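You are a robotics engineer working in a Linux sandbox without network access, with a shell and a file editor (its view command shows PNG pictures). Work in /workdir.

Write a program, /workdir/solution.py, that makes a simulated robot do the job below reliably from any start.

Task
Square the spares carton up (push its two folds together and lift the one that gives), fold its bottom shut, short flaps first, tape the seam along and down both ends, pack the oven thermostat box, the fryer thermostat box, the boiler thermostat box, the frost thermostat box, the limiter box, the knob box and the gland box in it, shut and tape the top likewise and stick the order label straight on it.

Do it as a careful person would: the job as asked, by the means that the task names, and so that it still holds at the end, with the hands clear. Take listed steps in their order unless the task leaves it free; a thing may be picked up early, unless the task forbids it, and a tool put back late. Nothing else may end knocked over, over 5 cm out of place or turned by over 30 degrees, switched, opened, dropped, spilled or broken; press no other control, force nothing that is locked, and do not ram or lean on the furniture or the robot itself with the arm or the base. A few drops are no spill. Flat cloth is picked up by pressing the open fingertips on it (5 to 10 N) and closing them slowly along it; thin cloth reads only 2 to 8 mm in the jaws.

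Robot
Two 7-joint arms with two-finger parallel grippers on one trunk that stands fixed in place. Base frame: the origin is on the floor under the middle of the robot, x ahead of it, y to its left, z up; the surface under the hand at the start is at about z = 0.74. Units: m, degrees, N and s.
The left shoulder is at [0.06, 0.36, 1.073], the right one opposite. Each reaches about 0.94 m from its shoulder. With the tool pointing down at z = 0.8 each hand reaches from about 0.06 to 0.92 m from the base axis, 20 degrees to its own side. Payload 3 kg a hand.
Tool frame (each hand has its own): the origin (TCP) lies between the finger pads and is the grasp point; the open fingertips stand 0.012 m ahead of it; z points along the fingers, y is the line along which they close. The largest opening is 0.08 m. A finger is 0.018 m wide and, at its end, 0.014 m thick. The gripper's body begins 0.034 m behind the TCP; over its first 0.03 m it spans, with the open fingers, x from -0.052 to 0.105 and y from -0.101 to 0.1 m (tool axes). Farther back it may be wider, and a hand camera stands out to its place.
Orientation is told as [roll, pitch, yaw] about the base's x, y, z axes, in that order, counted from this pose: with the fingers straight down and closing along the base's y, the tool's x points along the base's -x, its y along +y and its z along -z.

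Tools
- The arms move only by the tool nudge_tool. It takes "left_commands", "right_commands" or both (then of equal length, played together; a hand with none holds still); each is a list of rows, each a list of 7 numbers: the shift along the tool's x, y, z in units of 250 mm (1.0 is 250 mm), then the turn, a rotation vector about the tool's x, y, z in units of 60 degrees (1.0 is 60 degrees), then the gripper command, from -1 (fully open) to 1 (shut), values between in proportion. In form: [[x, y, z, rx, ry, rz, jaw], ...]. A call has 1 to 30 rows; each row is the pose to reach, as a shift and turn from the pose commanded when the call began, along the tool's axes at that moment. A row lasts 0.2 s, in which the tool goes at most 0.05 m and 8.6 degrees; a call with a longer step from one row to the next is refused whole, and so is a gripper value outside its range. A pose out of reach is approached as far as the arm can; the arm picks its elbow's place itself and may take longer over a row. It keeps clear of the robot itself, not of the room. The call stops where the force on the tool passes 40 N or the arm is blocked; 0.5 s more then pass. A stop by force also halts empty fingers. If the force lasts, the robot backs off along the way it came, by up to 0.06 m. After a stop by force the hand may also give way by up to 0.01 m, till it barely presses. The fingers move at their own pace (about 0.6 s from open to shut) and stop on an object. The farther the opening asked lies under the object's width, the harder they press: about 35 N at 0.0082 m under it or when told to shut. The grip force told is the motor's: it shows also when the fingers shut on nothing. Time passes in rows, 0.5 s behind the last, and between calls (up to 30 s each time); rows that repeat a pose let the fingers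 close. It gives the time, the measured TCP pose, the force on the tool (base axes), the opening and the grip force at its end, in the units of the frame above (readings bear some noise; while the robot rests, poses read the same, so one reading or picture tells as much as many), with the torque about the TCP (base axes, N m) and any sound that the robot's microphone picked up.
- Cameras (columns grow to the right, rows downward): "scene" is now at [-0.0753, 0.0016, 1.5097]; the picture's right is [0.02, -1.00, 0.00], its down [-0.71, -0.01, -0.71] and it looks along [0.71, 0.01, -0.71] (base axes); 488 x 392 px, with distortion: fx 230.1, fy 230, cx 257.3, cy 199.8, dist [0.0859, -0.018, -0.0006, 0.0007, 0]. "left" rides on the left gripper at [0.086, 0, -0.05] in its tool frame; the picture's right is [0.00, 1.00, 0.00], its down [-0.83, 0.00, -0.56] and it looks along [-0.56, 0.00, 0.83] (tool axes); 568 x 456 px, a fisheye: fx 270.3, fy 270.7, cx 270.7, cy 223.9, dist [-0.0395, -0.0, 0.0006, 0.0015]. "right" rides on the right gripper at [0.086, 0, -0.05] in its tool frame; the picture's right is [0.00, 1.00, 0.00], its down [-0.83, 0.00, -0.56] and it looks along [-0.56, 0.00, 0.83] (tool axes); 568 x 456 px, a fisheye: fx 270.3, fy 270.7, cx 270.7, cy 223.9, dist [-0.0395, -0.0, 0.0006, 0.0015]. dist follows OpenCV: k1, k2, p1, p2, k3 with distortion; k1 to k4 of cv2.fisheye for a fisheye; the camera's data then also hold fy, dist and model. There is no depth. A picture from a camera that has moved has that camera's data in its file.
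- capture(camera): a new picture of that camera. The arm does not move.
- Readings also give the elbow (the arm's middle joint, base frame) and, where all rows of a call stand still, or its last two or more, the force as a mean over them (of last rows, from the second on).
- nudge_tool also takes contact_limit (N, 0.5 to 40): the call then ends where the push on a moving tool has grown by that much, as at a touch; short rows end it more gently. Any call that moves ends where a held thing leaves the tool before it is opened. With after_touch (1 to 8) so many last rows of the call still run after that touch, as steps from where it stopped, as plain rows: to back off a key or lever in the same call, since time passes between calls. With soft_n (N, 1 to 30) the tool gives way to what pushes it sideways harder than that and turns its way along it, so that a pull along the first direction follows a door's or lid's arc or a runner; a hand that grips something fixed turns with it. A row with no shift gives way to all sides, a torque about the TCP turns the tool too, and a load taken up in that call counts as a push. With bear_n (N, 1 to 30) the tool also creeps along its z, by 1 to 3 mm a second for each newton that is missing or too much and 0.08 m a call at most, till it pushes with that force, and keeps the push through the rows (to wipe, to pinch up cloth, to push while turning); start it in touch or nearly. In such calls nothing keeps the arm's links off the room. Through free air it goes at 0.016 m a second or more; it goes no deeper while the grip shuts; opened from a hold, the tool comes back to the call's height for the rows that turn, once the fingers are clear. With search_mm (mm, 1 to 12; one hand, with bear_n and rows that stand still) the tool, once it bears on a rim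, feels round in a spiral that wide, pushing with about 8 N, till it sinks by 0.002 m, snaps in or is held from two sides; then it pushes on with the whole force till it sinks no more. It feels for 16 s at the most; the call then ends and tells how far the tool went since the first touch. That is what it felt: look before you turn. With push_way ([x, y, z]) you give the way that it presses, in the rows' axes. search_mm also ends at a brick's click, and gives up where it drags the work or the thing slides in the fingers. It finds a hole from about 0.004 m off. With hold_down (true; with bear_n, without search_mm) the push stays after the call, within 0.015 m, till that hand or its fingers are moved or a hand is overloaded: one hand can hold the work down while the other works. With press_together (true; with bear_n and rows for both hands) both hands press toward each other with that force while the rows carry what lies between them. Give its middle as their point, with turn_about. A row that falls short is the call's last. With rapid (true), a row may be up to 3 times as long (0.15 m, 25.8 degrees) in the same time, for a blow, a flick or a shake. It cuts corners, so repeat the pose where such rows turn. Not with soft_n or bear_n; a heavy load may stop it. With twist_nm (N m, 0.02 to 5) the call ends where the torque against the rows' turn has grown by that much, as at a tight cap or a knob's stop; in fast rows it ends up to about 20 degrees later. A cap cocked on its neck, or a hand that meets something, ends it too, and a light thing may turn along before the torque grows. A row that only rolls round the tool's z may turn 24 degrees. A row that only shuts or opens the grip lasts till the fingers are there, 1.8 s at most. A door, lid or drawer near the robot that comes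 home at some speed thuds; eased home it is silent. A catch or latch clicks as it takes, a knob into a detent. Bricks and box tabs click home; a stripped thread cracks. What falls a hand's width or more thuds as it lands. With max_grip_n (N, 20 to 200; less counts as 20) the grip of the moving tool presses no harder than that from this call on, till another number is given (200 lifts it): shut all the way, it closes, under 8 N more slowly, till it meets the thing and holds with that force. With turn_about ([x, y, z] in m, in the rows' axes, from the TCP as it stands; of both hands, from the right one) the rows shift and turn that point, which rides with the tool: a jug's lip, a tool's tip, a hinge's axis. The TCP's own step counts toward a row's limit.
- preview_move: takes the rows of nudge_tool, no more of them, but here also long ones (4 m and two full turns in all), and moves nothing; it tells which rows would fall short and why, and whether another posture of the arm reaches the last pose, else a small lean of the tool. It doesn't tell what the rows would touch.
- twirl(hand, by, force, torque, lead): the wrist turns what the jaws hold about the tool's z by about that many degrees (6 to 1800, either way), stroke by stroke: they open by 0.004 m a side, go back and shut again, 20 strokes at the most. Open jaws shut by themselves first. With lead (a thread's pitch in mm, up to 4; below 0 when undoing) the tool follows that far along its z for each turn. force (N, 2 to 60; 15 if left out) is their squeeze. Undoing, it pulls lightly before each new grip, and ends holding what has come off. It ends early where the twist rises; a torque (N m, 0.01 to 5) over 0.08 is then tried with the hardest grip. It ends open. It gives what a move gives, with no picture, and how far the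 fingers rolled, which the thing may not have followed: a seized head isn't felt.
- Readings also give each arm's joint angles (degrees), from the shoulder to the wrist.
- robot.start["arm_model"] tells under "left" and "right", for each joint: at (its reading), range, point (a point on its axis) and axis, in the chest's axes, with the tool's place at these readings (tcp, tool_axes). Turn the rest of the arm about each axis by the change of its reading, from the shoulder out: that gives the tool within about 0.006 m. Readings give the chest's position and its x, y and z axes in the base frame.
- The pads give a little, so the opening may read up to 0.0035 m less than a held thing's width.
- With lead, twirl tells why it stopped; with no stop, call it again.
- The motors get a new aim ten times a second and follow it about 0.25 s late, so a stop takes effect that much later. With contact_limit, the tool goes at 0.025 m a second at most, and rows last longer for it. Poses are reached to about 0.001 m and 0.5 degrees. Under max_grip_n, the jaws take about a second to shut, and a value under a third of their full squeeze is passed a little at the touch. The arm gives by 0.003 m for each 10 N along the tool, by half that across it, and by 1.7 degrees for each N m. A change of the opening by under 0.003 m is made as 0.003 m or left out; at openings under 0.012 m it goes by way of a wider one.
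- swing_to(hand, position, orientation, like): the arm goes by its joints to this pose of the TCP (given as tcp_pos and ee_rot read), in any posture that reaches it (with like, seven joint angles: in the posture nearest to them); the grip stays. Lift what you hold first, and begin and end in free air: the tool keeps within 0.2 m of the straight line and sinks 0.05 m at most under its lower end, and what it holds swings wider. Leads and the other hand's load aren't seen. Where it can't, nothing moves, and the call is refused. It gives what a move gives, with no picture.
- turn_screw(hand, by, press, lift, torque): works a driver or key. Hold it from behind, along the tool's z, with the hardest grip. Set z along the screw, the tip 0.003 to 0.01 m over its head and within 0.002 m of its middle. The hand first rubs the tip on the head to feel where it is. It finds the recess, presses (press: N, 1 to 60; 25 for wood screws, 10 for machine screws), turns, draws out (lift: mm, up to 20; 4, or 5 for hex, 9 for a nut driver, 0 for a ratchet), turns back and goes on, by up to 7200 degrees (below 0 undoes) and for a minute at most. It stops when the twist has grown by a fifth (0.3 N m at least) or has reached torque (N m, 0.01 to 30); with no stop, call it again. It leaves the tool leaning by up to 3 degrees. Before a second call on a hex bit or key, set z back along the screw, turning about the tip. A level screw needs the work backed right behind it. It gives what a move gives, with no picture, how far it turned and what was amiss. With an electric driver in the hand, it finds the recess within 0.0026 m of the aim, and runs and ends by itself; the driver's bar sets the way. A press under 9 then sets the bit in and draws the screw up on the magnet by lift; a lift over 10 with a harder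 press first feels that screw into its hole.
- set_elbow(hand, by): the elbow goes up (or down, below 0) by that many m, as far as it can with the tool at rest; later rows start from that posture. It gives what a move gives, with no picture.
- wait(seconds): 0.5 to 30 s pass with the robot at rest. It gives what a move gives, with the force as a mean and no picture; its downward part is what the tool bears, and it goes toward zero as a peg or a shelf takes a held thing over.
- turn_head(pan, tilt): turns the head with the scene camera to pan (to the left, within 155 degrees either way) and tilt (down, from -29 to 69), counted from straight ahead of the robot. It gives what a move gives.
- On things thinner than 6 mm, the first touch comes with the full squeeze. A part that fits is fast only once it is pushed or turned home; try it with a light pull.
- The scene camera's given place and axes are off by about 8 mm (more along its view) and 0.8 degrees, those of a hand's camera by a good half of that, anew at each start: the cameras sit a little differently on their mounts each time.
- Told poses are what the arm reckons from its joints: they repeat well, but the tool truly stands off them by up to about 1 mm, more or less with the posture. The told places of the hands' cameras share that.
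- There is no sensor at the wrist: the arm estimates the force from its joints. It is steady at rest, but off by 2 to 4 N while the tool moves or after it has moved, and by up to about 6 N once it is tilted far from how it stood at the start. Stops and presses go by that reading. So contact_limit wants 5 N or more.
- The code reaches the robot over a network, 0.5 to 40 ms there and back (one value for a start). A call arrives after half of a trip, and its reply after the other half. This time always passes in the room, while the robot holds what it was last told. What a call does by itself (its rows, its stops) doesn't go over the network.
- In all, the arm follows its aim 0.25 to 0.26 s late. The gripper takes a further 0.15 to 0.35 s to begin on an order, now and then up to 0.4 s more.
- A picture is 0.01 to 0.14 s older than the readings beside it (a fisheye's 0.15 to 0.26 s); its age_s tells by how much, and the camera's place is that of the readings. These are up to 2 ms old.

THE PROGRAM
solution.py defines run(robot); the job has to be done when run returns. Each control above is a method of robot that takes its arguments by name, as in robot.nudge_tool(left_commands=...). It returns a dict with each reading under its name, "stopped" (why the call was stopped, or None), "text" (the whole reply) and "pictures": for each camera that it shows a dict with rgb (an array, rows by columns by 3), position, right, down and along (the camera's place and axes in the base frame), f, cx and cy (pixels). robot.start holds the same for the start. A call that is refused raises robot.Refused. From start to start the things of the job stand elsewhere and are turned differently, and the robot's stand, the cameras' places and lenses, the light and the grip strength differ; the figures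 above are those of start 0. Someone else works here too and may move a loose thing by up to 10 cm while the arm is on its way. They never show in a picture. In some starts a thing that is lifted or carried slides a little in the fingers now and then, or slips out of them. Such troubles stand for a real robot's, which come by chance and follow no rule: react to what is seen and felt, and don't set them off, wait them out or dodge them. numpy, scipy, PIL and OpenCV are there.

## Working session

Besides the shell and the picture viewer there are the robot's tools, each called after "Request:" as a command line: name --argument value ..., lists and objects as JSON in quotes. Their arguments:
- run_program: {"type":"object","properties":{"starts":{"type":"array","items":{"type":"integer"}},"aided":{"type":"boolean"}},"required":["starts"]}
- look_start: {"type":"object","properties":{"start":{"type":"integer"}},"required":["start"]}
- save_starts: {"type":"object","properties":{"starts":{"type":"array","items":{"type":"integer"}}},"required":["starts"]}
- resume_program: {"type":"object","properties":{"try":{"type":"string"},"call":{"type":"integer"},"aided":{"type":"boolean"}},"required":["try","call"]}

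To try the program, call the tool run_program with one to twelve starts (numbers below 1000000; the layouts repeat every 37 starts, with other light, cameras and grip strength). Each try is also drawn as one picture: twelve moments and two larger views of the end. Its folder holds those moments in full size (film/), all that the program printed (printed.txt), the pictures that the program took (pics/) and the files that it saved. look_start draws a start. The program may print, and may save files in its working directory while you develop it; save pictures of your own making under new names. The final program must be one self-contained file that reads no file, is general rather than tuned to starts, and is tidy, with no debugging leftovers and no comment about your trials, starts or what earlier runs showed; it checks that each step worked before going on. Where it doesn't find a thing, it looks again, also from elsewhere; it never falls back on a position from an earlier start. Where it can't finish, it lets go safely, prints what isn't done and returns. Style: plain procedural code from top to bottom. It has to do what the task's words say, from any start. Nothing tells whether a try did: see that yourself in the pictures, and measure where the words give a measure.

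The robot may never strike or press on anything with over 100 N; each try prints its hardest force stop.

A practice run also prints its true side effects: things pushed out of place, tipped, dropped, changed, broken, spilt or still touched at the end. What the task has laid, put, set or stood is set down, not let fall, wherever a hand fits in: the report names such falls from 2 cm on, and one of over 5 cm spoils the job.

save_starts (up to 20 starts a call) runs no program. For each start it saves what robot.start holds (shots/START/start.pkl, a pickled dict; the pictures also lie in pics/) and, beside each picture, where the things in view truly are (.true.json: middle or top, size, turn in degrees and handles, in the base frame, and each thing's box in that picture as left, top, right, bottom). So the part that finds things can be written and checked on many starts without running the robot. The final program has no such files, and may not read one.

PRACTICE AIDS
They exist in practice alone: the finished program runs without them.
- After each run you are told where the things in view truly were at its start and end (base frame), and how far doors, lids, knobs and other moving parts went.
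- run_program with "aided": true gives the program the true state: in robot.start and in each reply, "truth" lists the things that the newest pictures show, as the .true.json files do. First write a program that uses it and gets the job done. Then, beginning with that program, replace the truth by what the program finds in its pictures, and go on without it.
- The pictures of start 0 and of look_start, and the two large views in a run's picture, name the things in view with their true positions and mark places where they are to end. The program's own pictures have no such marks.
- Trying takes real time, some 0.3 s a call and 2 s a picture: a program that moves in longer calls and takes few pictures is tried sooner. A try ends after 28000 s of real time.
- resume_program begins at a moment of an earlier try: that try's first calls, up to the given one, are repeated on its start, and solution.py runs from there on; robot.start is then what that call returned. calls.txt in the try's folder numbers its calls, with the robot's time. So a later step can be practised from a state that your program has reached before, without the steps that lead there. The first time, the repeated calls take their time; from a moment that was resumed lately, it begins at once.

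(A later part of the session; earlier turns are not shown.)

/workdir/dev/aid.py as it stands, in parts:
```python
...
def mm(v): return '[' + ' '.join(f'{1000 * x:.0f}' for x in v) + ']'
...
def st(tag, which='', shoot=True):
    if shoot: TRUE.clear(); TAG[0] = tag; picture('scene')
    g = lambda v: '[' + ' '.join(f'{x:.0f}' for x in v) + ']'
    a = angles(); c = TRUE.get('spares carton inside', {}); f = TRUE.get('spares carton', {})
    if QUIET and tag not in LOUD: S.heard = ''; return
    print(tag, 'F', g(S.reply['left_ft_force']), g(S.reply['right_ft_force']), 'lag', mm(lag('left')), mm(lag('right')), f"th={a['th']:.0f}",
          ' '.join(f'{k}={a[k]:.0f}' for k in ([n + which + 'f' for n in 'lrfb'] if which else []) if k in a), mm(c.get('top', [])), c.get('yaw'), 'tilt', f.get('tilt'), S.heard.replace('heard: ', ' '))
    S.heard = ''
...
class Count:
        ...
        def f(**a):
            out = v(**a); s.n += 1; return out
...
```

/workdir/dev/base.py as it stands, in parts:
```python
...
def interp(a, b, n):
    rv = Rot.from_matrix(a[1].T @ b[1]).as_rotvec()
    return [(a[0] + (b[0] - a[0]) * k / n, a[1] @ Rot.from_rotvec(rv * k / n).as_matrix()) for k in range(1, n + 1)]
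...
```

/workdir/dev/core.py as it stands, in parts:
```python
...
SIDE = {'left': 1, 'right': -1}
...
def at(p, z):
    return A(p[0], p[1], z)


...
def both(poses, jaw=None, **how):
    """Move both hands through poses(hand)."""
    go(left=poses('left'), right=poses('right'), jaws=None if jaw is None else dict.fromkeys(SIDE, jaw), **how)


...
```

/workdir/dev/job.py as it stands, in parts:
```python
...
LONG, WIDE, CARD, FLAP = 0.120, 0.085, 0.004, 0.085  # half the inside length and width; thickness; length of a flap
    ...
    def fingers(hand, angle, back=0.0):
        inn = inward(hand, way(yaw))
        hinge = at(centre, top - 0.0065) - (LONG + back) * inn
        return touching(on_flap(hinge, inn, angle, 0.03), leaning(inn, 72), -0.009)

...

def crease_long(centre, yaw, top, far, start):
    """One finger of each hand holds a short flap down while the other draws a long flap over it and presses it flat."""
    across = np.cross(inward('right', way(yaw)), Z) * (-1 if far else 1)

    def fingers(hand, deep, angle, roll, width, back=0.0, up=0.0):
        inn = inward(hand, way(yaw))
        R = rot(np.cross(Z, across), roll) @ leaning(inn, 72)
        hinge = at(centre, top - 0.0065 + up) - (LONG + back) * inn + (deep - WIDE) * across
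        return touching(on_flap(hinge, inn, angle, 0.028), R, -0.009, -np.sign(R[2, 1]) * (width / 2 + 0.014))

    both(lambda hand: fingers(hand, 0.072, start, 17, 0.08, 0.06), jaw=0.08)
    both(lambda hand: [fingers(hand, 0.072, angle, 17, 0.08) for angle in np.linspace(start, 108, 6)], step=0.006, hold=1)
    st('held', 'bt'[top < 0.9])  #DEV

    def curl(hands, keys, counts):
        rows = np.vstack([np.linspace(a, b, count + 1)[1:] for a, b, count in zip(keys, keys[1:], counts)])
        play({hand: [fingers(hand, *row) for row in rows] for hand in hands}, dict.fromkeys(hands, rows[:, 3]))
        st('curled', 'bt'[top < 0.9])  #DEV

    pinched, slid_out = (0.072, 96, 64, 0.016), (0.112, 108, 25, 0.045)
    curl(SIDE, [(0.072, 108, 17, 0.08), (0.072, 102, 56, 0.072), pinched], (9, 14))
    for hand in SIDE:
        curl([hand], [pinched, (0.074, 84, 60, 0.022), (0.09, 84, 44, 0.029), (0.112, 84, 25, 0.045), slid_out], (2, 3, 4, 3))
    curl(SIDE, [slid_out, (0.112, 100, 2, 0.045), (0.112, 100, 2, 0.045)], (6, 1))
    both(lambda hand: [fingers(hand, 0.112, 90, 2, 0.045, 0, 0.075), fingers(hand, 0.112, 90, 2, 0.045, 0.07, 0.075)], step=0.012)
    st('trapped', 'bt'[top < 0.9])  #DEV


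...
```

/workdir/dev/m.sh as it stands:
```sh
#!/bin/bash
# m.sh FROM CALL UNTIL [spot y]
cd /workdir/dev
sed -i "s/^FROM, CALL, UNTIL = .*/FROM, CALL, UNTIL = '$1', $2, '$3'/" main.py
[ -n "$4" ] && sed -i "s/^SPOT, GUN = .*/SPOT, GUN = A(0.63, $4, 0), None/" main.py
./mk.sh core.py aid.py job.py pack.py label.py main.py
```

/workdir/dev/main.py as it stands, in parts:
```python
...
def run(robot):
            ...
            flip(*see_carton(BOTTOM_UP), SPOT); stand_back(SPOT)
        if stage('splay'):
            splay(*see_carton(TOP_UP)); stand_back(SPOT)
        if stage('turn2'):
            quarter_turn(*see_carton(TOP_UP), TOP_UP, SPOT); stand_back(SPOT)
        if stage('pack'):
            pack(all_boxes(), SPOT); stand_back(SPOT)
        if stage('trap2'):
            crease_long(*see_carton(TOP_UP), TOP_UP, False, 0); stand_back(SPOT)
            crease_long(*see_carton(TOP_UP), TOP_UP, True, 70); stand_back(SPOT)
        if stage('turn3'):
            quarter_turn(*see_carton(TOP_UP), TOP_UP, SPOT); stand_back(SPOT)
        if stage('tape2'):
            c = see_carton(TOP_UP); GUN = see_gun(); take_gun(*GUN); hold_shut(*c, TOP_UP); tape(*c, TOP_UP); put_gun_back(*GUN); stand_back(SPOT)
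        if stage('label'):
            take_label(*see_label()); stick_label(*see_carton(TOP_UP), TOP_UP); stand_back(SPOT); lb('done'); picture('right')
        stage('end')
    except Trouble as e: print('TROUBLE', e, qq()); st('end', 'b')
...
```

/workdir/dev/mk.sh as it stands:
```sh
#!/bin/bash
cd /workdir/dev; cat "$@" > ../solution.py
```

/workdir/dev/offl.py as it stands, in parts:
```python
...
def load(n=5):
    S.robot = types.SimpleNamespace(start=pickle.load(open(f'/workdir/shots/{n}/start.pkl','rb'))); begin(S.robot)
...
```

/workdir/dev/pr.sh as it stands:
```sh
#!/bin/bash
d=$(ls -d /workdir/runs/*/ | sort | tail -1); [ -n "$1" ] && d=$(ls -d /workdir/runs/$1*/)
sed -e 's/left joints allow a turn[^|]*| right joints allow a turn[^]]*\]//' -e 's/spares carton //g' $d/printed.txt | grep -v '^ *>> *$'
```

View /workdir/view/a.png

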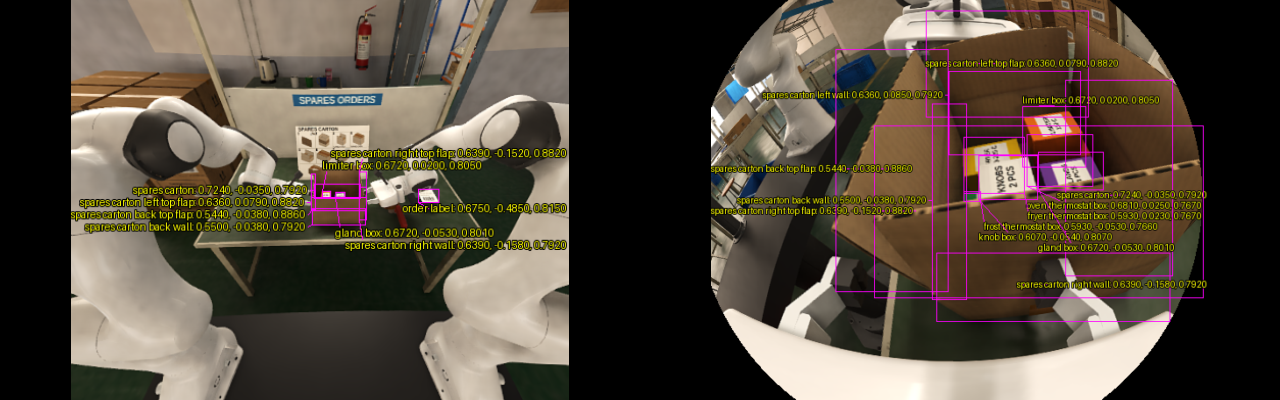

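```bash
cd /workdir/dev; python - <<'E'
s=open('job.py').read()
s=s.replace('''    both(lambda hand: fingers(hand, 0.072, start, 17, 0.08, 0.06), jaw=0.08)
    both(lambda hand: [fingers(hand, 0.072, angle, 17, 0.08) for angle in np.linspace(start, 108, 6)], step=0.006, hold=1)''','''    both(lambda hand: fingers(hand, 0.056, start, 17, 0.08, 0.06), jaw=0.08)
    both(lambda hand: [fingers(hand, np.interp(angle, (75, 108), (0.056, 0.072)), angle, 17, 0.08)
                       for angle in np.linspace(start, 108, 7)], step=0.006, hold=1)''')
open('job.py','w').write(s)
E
./m.sh trap2 334 end -0.032
```

```text
(no output)
```

Request:
resume_program --try "073_start5" --call 334 --aided true

```text
start 5: the program ran to its end; ended at 703 s after 47 calls; force stops 1, the hardest at 46 N; side effects: sp gun is still touched; sp carton back top is still touched; sp carton front top is still touched; picture: runs/074_start5/film.png
truly, at the start (base frame, m): spares carton middle [0.635, 0.07, 0.742], turned -90.0 degrees; oven thermostat box middle [0.53, 0.245, 0.76], turned -113.0 degrees; spares carton inside top [0.59, 0.07, 0.828], turned -90.0 degrees; fryer thermostat box middle [0.645, 0.265, 0.76], turned -93.0 degrees; boiler thermostat box middle [0.841, 0.105, 0.76], turned 126.0 degrees; frost thermostat box middle [0.593, 0.42, 0.76], turned 90.0 degrees; limiter box middle [0.909, 0.337, 0.758], turned 97.0 degrees; knob box middle [0.897, 0.27, 0.761], turned -177.0 degrees; gland box middle [0.822, 0.192, 0.755], turned 82.0 degrees; order label middle [0.675, -0.485, 0.815], turned -90.0 degrees; spares carton back bottom flap middle [0.541, -0.1, 0.752], turned to 0.0 degrees (shut 90.0, open 0.0); spares carton back wall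 middle [0.635, -0.1, 0.752], turned to 178.0 degrees (shut 90.0, open 0.0); spares carton front bottom flap middle [0.541, 0.07, 0.742], turned to 0.0 degrees (shut 90.0, open 0.0); spares carton back top flap middle [0.729, -0.1, 0.752], turned to 0.0 degrees (shut 90.0, open 0.0); red tape gun middle [0.654, -0.325, 0.769], turned 0.0 degrees; spares carton left bottom flap middle [0.545, 0.105, 0.749], turned to 0.0 degrees (shut 90.0, open 0.0)
truly, at the end (base frame, m): gland box middle [0.644, 0.008, 0.8], turned -180.0 degrees; order label middle [0.675, -0.485, 0.815], turned -90.0 degrees; spares carton left top flap middle [0.55, -0.032, 0.855], turned to 69.1 degrees (shut 90.0, open 0.0); red tape gun middle [0.652, -0.322, 0.95], turned 0.0 degrees; spares carton left wall middle [0.51, -0.032, 0.792], turned to 89.8 degrees (shut 90.0, open 0.0); spares carton back top flap middle [0.632, -0.114, 0.886], turned to 5.8 degrees (shut 90.0, open 0.0); spares carton front top flap middle [0.631, 0.051, 0.886], turned to 6.3 degrees (shut 90.0, open 0.0); spares carton back wall middle [0.632, -0.118, 0.792], turned to 90.2 degrees (shut 90.0, open 0.0); spares carton right top flap middle [0.713, -0.032, 0.856], turned to 67.7 degrees (shut 90.0, open 0.0); spares carton back bottom flap middle [0.632, -0.075, 0.742], turned to 90.0 degrees (shut 90.0, open 0.0); label feeder middle [0.701, -0.485, 0.777], turned -90.0 degrees
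truly, parts that move: spares carton back bottom flap turns from 90 (shut) to 0 (open) degrees: 0 at the start, 0 to 90 on the way, 90 at the end; spares carton back wall turns from 90 (shut) to 0 (open) degrees: 178 at the start, 90 to 178 on the way, 90.2 at the end; spares carton front bottom flap turns from 90 (shut) to 0 (open) degrees: 0 at the start, 0 to 0 on the way, 0 at the end; spares carton back top flap turns from 90 (shut) to 0 (open) degrees: 0 at the start, -9 to 23.3 on the way, 5.8 at the end; spares carton left bottom flap turns from 90 (shut) to 0 (open) degrees: 0 at the start, 0 to 0 on the way, 0 at the end; spares carton left top flap turns from 90 (shut) to 0 (open) degrees: 0 at the start, 0 to 93.4 on the way, 69.1 at the end; spares carton right top flap turns from 90 (shut) to 0 (open) degrees: -0 at the start, -1.5 to 94.3 on the way, 67.7 at the end; spares carton left wall turns from 90 (shut) to 0 (open) degrees: 89.9 at the start, 89.8 to 90 on the way, 89.8 at the end
== trap2 call 334 t 613.4
   carton [635 -37 0] -89.0 89.9
held F [-7 1 6] [-6 -2 6] lag [1 -0 -2] [1 0 -2] th=90 ltf=92 rtf=93 ftf=-8 btf=-9 [] None tilt 90 
curled F [-9 -0 16] [-10 -2 18] lag [0 0 -7] [1 -1 -8] th=90 ltf=82 rtf=82 ftf=-8 btf=20 [] None tilt 90 
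curled F [-5 -2 6] [-4 1 13] lag [0 -0 -3] [-1 -1 -6] th=90 ltf=91 rtf=84 ftf=-8 btf=23 [] None tilt 90 
curled F [-1 -2 3] [-6 2 4] lag [-2 -0 -3] [1 -1 -2] th=90 ltf=92 rtf=94 ftf=-8 btf=10 [] None tilt 90 
curled F [-2 -3 3] [-3 -0 4] lag [-0 0 -2] [-1 -0 -2] th=90 ltf=88 rtf=89 ftf=-8 btf=9 [] None tilt 90 
trapped F [-0 -3 -3] [-3 1 -3] lag [0 -0 0] [1 -0 -0] th=90 ltf=65 rtf=64 ftf=-8 btf=5 [] None tilt 90 
   carton [709 -32 0] -85.0 90.0
held F [2 -4 5] [0 1 4] lag [-2 0 -4] [-1 -1 -4] th=90 ltf=91 rtf=92 ftf=-8 btf=6 [] None tilt 90 
curled F [4 1 14] [2 -1 15] lag [-3 0 -8] [-2 -1 -7] th=90 ltf=82 rtf=82 ftf=21 btf=6 [] None tilt 90 
curled F [-3 -2 4] [-6 -2 12] lag [-0 1 -3] [0 -1 -5] th=90 ltf=92 rtf=84 ftf=25 btf=6 [] None tilt 90 
curled F [-4 -1 4] [-4 2 4] lag [0 1 -3] [0 -3 -3] th=90 ltf=93 rtf=93 ftf=13 btf=6 [] None tilt 90 
curled F [-2 -2 4] [-4 1 2] lag [-0 -0 -2] [1 -1 -2] th=90 ltf=88 rtf=89 ftf=10 btf=6 [] None tilt 90 
trapped F [-2 -3 1] [-3 1 -2] lag [-0 -0 -1] [0 -1 -1] th=90 ltf=70 rtf=68 ftf=6 btf=6 [] None tilt 90 
== turn3 call 364 t 665.6
   carton [641 -35 0] -88.0 89.8
turned F [-1 -1 -0] [-3 1 -2] lag [-0 0 -0] [0 -1 -0] th=90 ltf=70 rtf=68 ftf=6 btf=6 [] None tilt 90 
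== tape2 call 371 t 680.6
   carton [631 -32 0] 0.0 89.8
TROUBLE stopped in row 14 (left hand): the force on the tool passed its limit at 46 N (the readings are from after the stop); the commanded pose is now the measured one qL[ 28 25 12 113 -9 42 45] qR[-18 10 20 126 -5 45  5]
end F [-0 -2 4] [2 -0 -5] lag [0 0 0] [0 -1 -0] th=90  [] None tilt 90
```

```bash
cd /workdir; grep -h -A16 "== trap call" runs/0{68,69,70,6*}_*/printed.txt | head -20 | cut -c1-150; cd dev; cat lp.py | head -20; python lp.py 1 3 "1,2,3"
```

```text
== trap call 53 t 99.5
   carton [622 -30 0] -93.0 89.7
held F [-3 3 7] [-4 -4 4] lag [-1 -3 -1] [-0 1 -3] th=90 lbf=99 rbf=97 fbf=0 [623 -29 921] -93.0 tilt 90 
curled F [-4 1 16] [-7 -2 13] lag [-1 -1 -4] [0 -1 -6] th=90 lbf=88 rbf=88 fbf=64 bbf=0 [633 -30 921] -93.0 tilt 90 
curled F [-3 -1 10] [-7 -2 11] lag [-1 -1 -4] [-0 -1 -5] th=90 lbf=93 rbf=88 fbf=69 bbf=0 [634 -30 921] -93.0 tilt 90 
curled F [-4 -3 8] [-4 -1 6] lag [-0 -1 -3] [0 -0 -4] th=90 lbf=96 rbf=95 fbf=72 bbf=0 [634 -30 921] -93.0 tilt 90 
curled F [-3 -1 13] [-4 0 11] lag [-1 -0 -4] [-1 -0 -5] th=90 lbf=90 rbf=90 fbf=90 bbf=0 [627 -30 921] -93.0 tilt 90 
trapped F [-3 -2 -2] [-3 0 -2] lag [0 -1 1] [1 -0 -0] th=90 lbf=87 rbf=86 fbf=43 bbf=0 [637 -31 921] -93.0 tilt 90 
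   carton [637 -32 0] -93.0 89.6
held F [-2 0 7] [-4 1 4] lag [-0 -1 -1] [0 -1 -2] th=90 lbf=99 rbf=98 bbf=0 [637 -31 921] -93.0 tilt 90 
curled F [-2 1 11] [-4 -2 11] lag [-1 -1 -3] [-1 1 -5] th=90 lbf=88 rbf=88 fbf=42 bbf=67 [633 -32 921] -93.0 tilt 90 
curled F [-2 -0 10] [-3 -3 10] lag [-1 -1 -3] [-1 1 -5] th=90 lbf=95 rbf=89 fbf=42 bbf=73 [633 -31 921] -93.0 tilt 90 
curled F [-2 -1 11] [-5 -1 6] lag [-1 -1 -3] [0 -0 -4] th=90 lbf=96 rbf=96 fbf=42 bbf=74 [633 -32 921] -93.0 tilt 90 
curled F [-5 -2 10] [-5 1 9] lag [-1 -0 -4] [-0 -1 -5] th=90 lbf=90 rbf=90 fbf=42 bbf=90 [633 -32 921] -93.0 tilt 90 
trapped F [-2 -1 -2] [-5 -0 -2] lag [-0 -0 1] [0 -1 0] th=90 lbf=87 rbf=87 fbf=42 bbf=45 [622 -31 921] -93.0 tilt 90 
== turn1 call 83 t 148.4
   carton [622 -31 0] -93.0 89.8
import sys,glob,os,cv2,numpy as np
# lp.py scale cols sel [run] [crop=cam:x0,y0,x1,y1]: montage of last run's pictures -> view/a.png ; sel: 'all' | python slice | comma list, optional cam prefix l/r/s ; hand cams are turned 180
sc,cols,sel=float(sys.argv[1]),int(sys.argv[2]),sys.argv[3]
run=sorted(glob.glob('/workdir/runs/*/'))[-1]; crops={}; out='a'; flip=True
for a in sys.argv[4:]:
    if ':' in a: c,v=a.split(':'); crops[c]=list(map(int,v.split(',')))
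    elif a=='noflip': flip=False
    elif a[0].isdigit(): run=sorted(glob.glob('/workdir/runs/'+a+'*/'))[-1]
    else: out=a
fs=[f for f in sorted(glob.glob(run+'pics/*.png')) if not os.path.basename(f).startswith('000')]
if sel[0] in 'lrs': fs=[f for f in fs if os.path.basename(f).split('_')[1][0]==sel[0]]; sel=sel[1:] or 'all'
if sel!='all': fs=eval('fs['+sel+']') if ':' in sel else [fs[int(i)] for i in sel.split(',')]
ims=[]
for f in fs:
    im=cv2.imread(f); cam=os.path.basename(f).split('_')[1][0]
    if cam!='s' and flip: im=im[::-1,::-1].copy()
    if cam in crops: c=crops[cam]; im=im[c[1]:c[3],c[0]:c[2]]
    s=sc*(1 if not ims else ims[0].shape[0]/sc/im.shape[0])
    im=cv2.resize(im,None,fx=s,fy=s,interpolation=cv2.INTER_CUBIC if s>1 else cv2.INTER_AREA)
    cv2.putText(im,os.path.basename(f)[:-4],(3,12),0,0.4,(0,255,255),1); ims.append(im)
/workdir/runs/074_start5/ 3 (392, 1464, 3)
```

```bash
cd /workdir/dev; python lp.py 2.6 3 "1,2,3,4,5,6" s:170,130,330,250
```

```text
/workdir/runs/074_start5/ 6 (624, 1248, 3)
```

View /workdir/view/a.png

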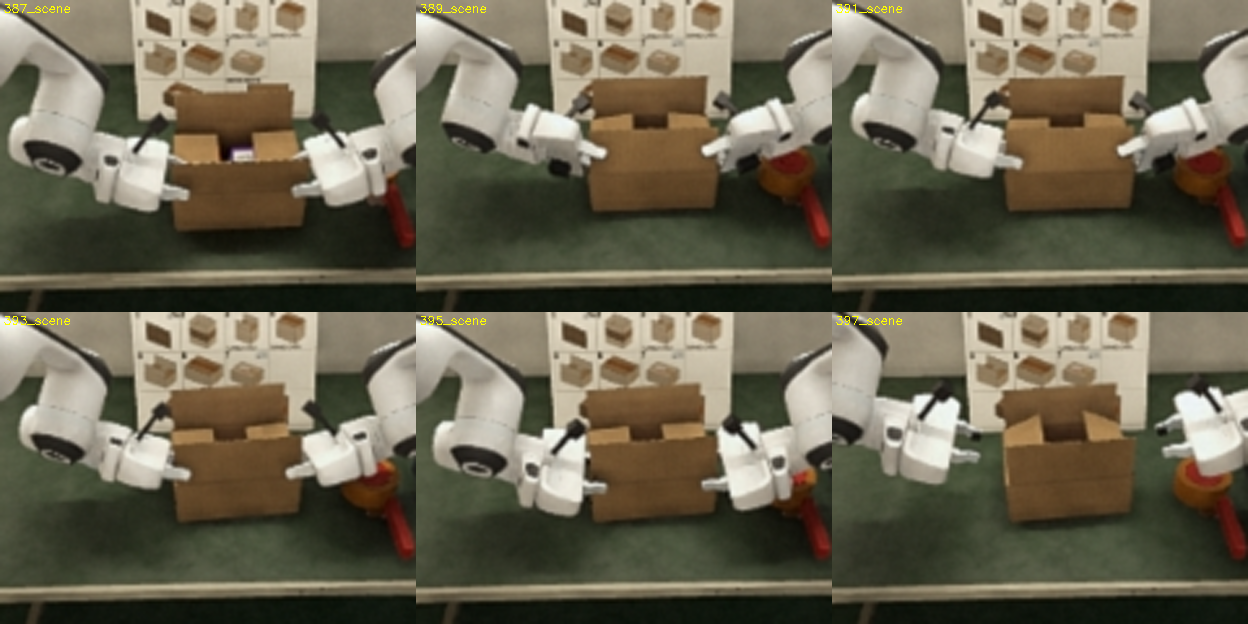

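```bash
cd /workdir/dev; python - <<'E'
s=open('job.py').read()
s=s.replace("def crease_long(centre, yaw, top, far, start):","def crease_long(centre, yaw, top, far, start, press=0.0):")
s=s.replace("hinge = at(centre, top - 0.0065 + up) - (LONG + back) * inn + (deep - WIDE) * across","hinge = at(centre, top - 0.0065 + up - press * np.clip((angle - 84) / 12, 0, 1)) - (LONG + back) * inn + (deep - WIDE) * across")
s=s.replace("""    curl(SIDE, [(0.072, 108, 17, 0.08), (0.072, 102, 56, 0.072), pinched], (9, 14))""","""    curl(SIDE, [(0.072, 108, 17, 0.08), (0.072, 102, 56, 0.072)], (9,))
    curl(SIDE, [(0.072, 102, 56, 0.072), (0.072, 99, 60, 0.044)], (7,))
    curl(SIDE, [(0.072, 99, 60, 0.044), pinched], (7,))""")
open('job.py','w').write(s)
s=open('main.py').read()
s=s.replace("TOP_UP, False, 0)","TOP_UP, False, 0, 0.007)").replace("TOP_UP, True, 70)","TOP_UP, True, 70, 0.007)")
open('main.py','w').write(s)
s=open('aid.py').read()
s=s.replace("mm(c.get('top', [])), c.get('yaw')","mm(c.get('top', f.get('centre', []))), c.get('yaw', f.get('yaw'))")
open('aid.py','w').write(s)
E
./m.sh trap2 334 end -0.032
```

```text
(no output)
```

Request:
resume_program --try "073_start5" --call 334 --aided true

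```text
start 5: the program ran to its end; ended at 855 s after 137 calls; force stops 0; side effects: none; picture: runs/075_start5/film.png
truly, at the start (base frame, m): spares carton middle [0.635, 0.07, 0.742], turned -90.0 degrees; oven thermostat box middle [0.53, 0.245, 0.76], turned -113.0 degrees; spares carton inside top [0.59, 0.07, 0.828], turned -90.0 degrees; fryer thermostat box middle [0.645, 0.265, 0.76], turned -93.0 degrees; boiler thermostat box middle [0.841, 0.105, 0.76], turned 126.0 degrees; frost thermostat box middle [0.593, 0.42, 0.76], turned 90.0 degrees; limiter box middle [0.909, 0.337, 0.758], turned 97.0 degrees; knob box middle [0.897, 0.27, 0.761], turned -177.0 degrees; gland box middle [0.822, 0.192, 0.755], turned 82.0 degrees; order label middle [0.675, -0.485, 0.815], turned -90.0 degrees; spares carton back bottom flap middle [0.541, -0.1, 0.752], turned to 0.0 degrees (shut 90.0, open 0.0); spares carton back wall middle [0.635, -0.1, 0.752], turned to 178.0 degrees (shut 90.0, open 0.0); spares carton front bottom flap middle [0.541, 0.07, 0.742], turned to 0.0 degrees (shut 90.0, open 0.0); spares carton back top flap middle [0.729, -0.1, 0.752], turned to 0.0 degrees (shut 90.0, open 0.0); red tape gun middle [0.654, -0.325, 0.769], turned 0.0 degrees; spares carton left bottom flap middle [0.545, 0.105, 0.749], turned to 0.0 degrees (shut 90.0, open 0.0)
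truly, at the end (base frame, m): spares carton middle [0.658, 0.044, 0.792], turned -1.0 degrees; order label middle [0.65, -0.088, 0.845], turned -92.0 degrees; red tape gun middle [0.651, -0.323, 0.769], turned 0.0 degrees; label feeder middle [0.701, -0.485, 0.777], turned -90.0 degrees; spares carton back wall middle [0.654, -0.13, 0.792], turned to 90.2 degrees (shut 90.0, open 0.0); spares carton back top flap middle [0.655, -0.086, 0.843], turned to 90.1 degrees (shut 90.0, open 0.0); spares carton front top flap middle [0.657, 0.001, 0.843], turned to 90.1 degrees (shut 90.0, open 0.0); spares carton left top flap middle [0.577, -0.041, 0.839], turned to 89.9 degrees (shut 90.0, open 0.0); spares carton right top flap middle [0.735, -0.045, 0.839], turned to 89.9 degrees (shut 90.0, open 0.0); spares carton left wall middle [0.534, -0.04, 0.792], turned to 89.8 degrees (shut 90.0, open 0.0)
truly, parts that move: spares carton back bottom flap turns from 90 (shut) to 0 (open) degrees: 0 at the start, 0 to 0 on the way, 0 at the end; spares carton back wall turns from 90 (shut) to 0 (open) degrees: 178 at the start, 90.1 to 178 on the way, 90.2 at the end; spares carton front bottom flap turns from 90 (shut) to 0 (open) degrees: 0 at the start, 0 to 0 on the way, 0 at the end; spares carton back top flap turns from 90 (shut) to 0 (open) degrees: 0 at the start, -8.8 to 90.3 on the way, 90.1 at the end; spares carton left bottom flap turns from 90 (shut) to 0 (open) degrees: 0 at the start, 0 to 0 on the way, 0 at the end; spares carton right top flap turns from 90 (shut) to 0 (open) degrees: -1.5 at the start, -1.5 to 95.8 on the way, 89.9 at the end; spares carton left top flap turns from 90 (shut) to 0 (open) degrees: 0 at the start, 0 to 99.4 on the way, 89.9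 at the end; spares carton right wall turns from 90 (shut) to 0 (open) degrees: 89.9 at the start, 89.8 to 89.9 on the way, 89.8 at the end
 tilt 90 
trapped F [-2 -3 -0] [-2 2 -2] lag [0 0 -0] [1 -1 0] th=90 ltf=87 rtf=87 ftf=44 btf=40 [729 -34 792] -89.0 tilt 90 
== turn3 call 372 t 667.5
   carton [642 -36 0] -89.0 89.8
turned F [-2 -2 -1] [-3 2 -2] lag [-0 -1 1] [0 -1 0] th=90 ltf=87 rtf=87 ftf=43 btf=40 [629 55 792] 0.0 tilt 90 
== tape2 call 379 t 682.4
   carton [629 -32 0] 0.0 89.8
tent F [-6 -1 12] [2 -0 -5] lag [-1 0 -4] [0 -0 0] th=90 ltf=90 rtf=90 ftf=90 btf=90 [629 55 792] 0.0 tilt 90 
far F [-4 -1 13] [2 0 -8] lag [-1 0 -4] [-1 0 -1] th=90  [629 55 792] 0.0 tilt 90  rip
0.0226
begun F [-3 -1 12] [-3 0 4] lag [-1 0 -4] [0 -1 -5] th=90 ltf=90 rtf=90 ftf=90 btf=90 [629 55 792] 0.0 tilt 90  snap, rip, rip rip, rip, rip
0.0218
top F [-2 -3 10] [-2 -0 11] lag [-1 0 -4] [-0 -1 -5] th=90  [629 55 792] 0.0 tilt 90  rip, rip, rip
near F [-1 -2 10] [-9 1 -6] lag [-1 0 -4] [2 -1 -0] th=90  [633 56 792] 0.0 tilt 90  rip rip, rip
0.0218 0
taped F [-2 -1 -4] [-4 0 -6] lag [-0 -0 -0] [0 0 -0] th=90 ltf=90 rtf=90 ftf=90 btf=90 [636 56 792] 1.0 tilt 90  snap, rip, snap, rip, snap, rip
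   settle right [-72.  45.  61. 111.  39.  72.  56.] [-20.  27.   0. 108.  67.  96.  42.]
== label call 420 t 783.3
in F [-1 -4 -3] [-1 -0 -3] lag [0 -0 -0] [0 -0 0] 0.0296 [675 -485 815] -90.0 0 [0.814, 0.816] heard: snap
shut F [-2 -2 -2] [-7 4 11] lag [1 -1 -0] [0 -2 -5] 0.0026 [675 -485 822] -90.0 0 [0.814, 0.829] 
up F [-4 -3 -2] [-2 0 -2] lag [0 -0 -0] [0 -0 -1] 0.0004 [690 -496 930] -83.0 44 [0.891, 0.969] 
   carton [638 -31 0] 1.0 89.8
over F [-2 -1 -4] [-3 0 -2] lag [0 -0 -0] [1 1 0] 0.0004 [636 -75 910] -87.0 21 [0.89, 0.931] 
laid F [-3 -3 -2] [-3 1 -2] lag [0 -0 -0] [0 0 0] 0.0004 [637 -74 858] -87.0 14 [0.844, 0.871] 
pressed F [-2 -2 5] [-3 0 -3] lag [-1 -0 -2] [0 0 -0] 0.0004 [636 -74 859] -87.0 31 [0.845, 0.873] 
open F [0 -3 4] [-4 -0 1] lag [-1 -0 -1] [0 0 -1] 0.02 [636 -75 857] -90.0 38 [0.845, 0.869] 
out F [-0 -3 4] [-3 0 -2] lag [-1 -0 -1] [1 0 -0] 0.0204 [632 -76 846] -90.0 3 [0.845, 0.848] 
wiped F [0 -3 -1] [-3 -0 -2] lag [-1 0 -0] [0 -0 -0] 0.0204 [625 -80 845] -92.0 0 [0.845, 0.845] 
wiped F [-1 -3 0] [-3 0 -2] lag [-0 -0 -1] [0 -0 -0] 0.0204 [629 -82 845] -91.0 0 [0.845, 0.845] 
wiped F [-1 -3 -1] [-4 1 -2] lag [0 -1 0] [0 -0 -0] 0.0204 [658 -84 845] -91.0 0 [0.845, 0.845] 
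wiped F [-1 -2 -0] [-4 0 -2] lag [-1 -0 -0] [0 -0 -0] 0.0204 [650 -88 845] -92.0 0 [0.845, 0.845] 
done F [-4 -3 -3] [-4 0 -3] lag [0 -1 0] [0 -1 0] 0.0799 [650 -88 845] -92.0 0 [0.845, 0.845] 
== end call 471 t 855.2
```

```bash
cd /workdir/dev; ./pr.sh 075 | head -19 | cut -c1-140; python - <<'E'
import pickle,cv2,numpy as np
L=pickle.load(open('/workdir/runs/075_start5/log.pkl','rb'))
print([(i,l['cam'],l['tag']) for i,l in enumerate(L)][-8:])
ims=[L[-1]['pic']['rgb'],L[-2]['pic']['rgb']]
s=cv2.resize(L[-3]['pic']['rgb'][130:260,190:330],None,fx=3.5,fy=3.5,interpolation=cv2.INTER_CUBIC)
s=cv2.resize(s,(490,456))
cv2.imwrite('/workdir/view/a.png',np.hstack(ims+[s])[...,::-1])
E
```

```text
== trap2 call 334 t 613.4
   carton [635 -37 0] -89.0 89.9
held F [-9 -0 12] [-11 -4 15] lag [1 -1 -5] [1 1 -6] th=90 ltf=99 rtf=96 ftf=-8 btf=-9 [734 -35 792] -89.0 tilt 90 
curled F [-8 1 20] [-8 -5 21] lag [-1 -1 -9] [-0 1 -9] th=90 ltf=87 rtf=87 ftf=-8 btf=21 [737 -35 792] -89.0 tilt 90 
curled F [-14 2 20] [-8 -4 19] lag [1 -0 -9] [0 1 -9] th=90 ltf=86 rtf=87 ftf=-8 btf=41 [737 -35 792] -89.0 tilt 90 
curled F [-12 4 19] [-13 -7 21] lag [-0 -1 -8] [1 2 -8] th=90 ltf=88 rtf=88 ftf=-8 btf=63 [739 -35 792] -89.0 tilt 90 
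curled F [-6 -1 18] [-10 -6 20] lag [-1 -0 -8] [0 1 -8] th=90 ltf=96 rtf=89 ftf=-8 btf=69 [740 -34 792] -89.0 tilt 90 
curled F [-6 -1 16] [-7 -2 18] lag [-1 -0 -7] [-0 -1 -8] th=90 ltf=96 rtf=96 ftf=-8 btf=70 [741 -34 792] -89.0 tilt 90 
curled F [5 -2 19] [5 0 21] lag [-4 0 -9] [-3 -0 -10] th=90 ltf=90 rtf=90 ftf=-8 btf=90 [740 -34 792] -89.0 tilt 90 
trapped F [-2 -4 -2] [-3 1 -2] lag [-1 -1 1] [0 -0 -0] th=90 ltf=86 rtf=87 ftf=-8 btf=43 [738 -34 792] -89.0 tilt 90 
   carton [651 -36 0] -89.0 89.8
held F [5 -3 10] [2 1 10] lag [-3 -0 -6] [-3 -1 -7] th=90 ltf=98 rtf=96 ftf=-8 btf=43 [731 -34 792] -89.0 tilt 90 
curled F [1 1 20] [3 -1 23] lag [-3 -0 -11] [-3 -1 -11] th=90 ltf=86 rtf=87 ftf=23 btf=43 [730 -34 792] -89.0 tilt 90 
curled F [5 2 20] [2 -1 20] lag [-4 -1 -11] [-3 -0 -10] th=90 ltf=87 rtf=87 ftf=43 btf=43 [730 -34 792] -89.0 tilt 90 
curled F [-1 3 18] [3 -3 20] lag [-3 -2 -8] [-3 -0 -9] th=90 ltf=88 rtf=88 ftf=65 btf=43 [730 -34 792] -89.0 tilt 90 
curled F [-7 -1 19] [3 -1 17] lag [-1 0 -8] [-3 -0 -9] th=90 ltf=96 rtf=89 ftf=71 btf=43 [730 -34 792] -89.0 tilt 90 
curled F [-5 -1 17] [-6 -2 19] lag [-1 0 -8] [0 -1 -8] th=90 ltf=96 rtf=96 ftf=73 btf=43 [730 -34 792] -89.0 tilt 90 
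curled F [-2 -3 17] [-4 0 19] lag [-2 0 -9] [-1 -2 -9] th=90 ltf=90 rtf=90 ftf=90 btf=43 [730 -34 792] -89.0 tilt 90 
trapped F [-2 -3 -0] [-2 2 -2] lag [0 0 -0] [1 -1 0] th=90 ltf=87 rtf=87 ftf=44 btf=40 [729 -34 792] -89.0 tilt 90 
[(48, 'left', 'label wiped'), (49, 'scene', 'label wiped'), (50, 'left', 'label wiped'), (51, 'scene', 'label wiped'), (52, 'left', 'label wiped'), (53, 'scene', 'label done'), (54, 'left', 'label done'), (55, 'right', 'label done')]
```

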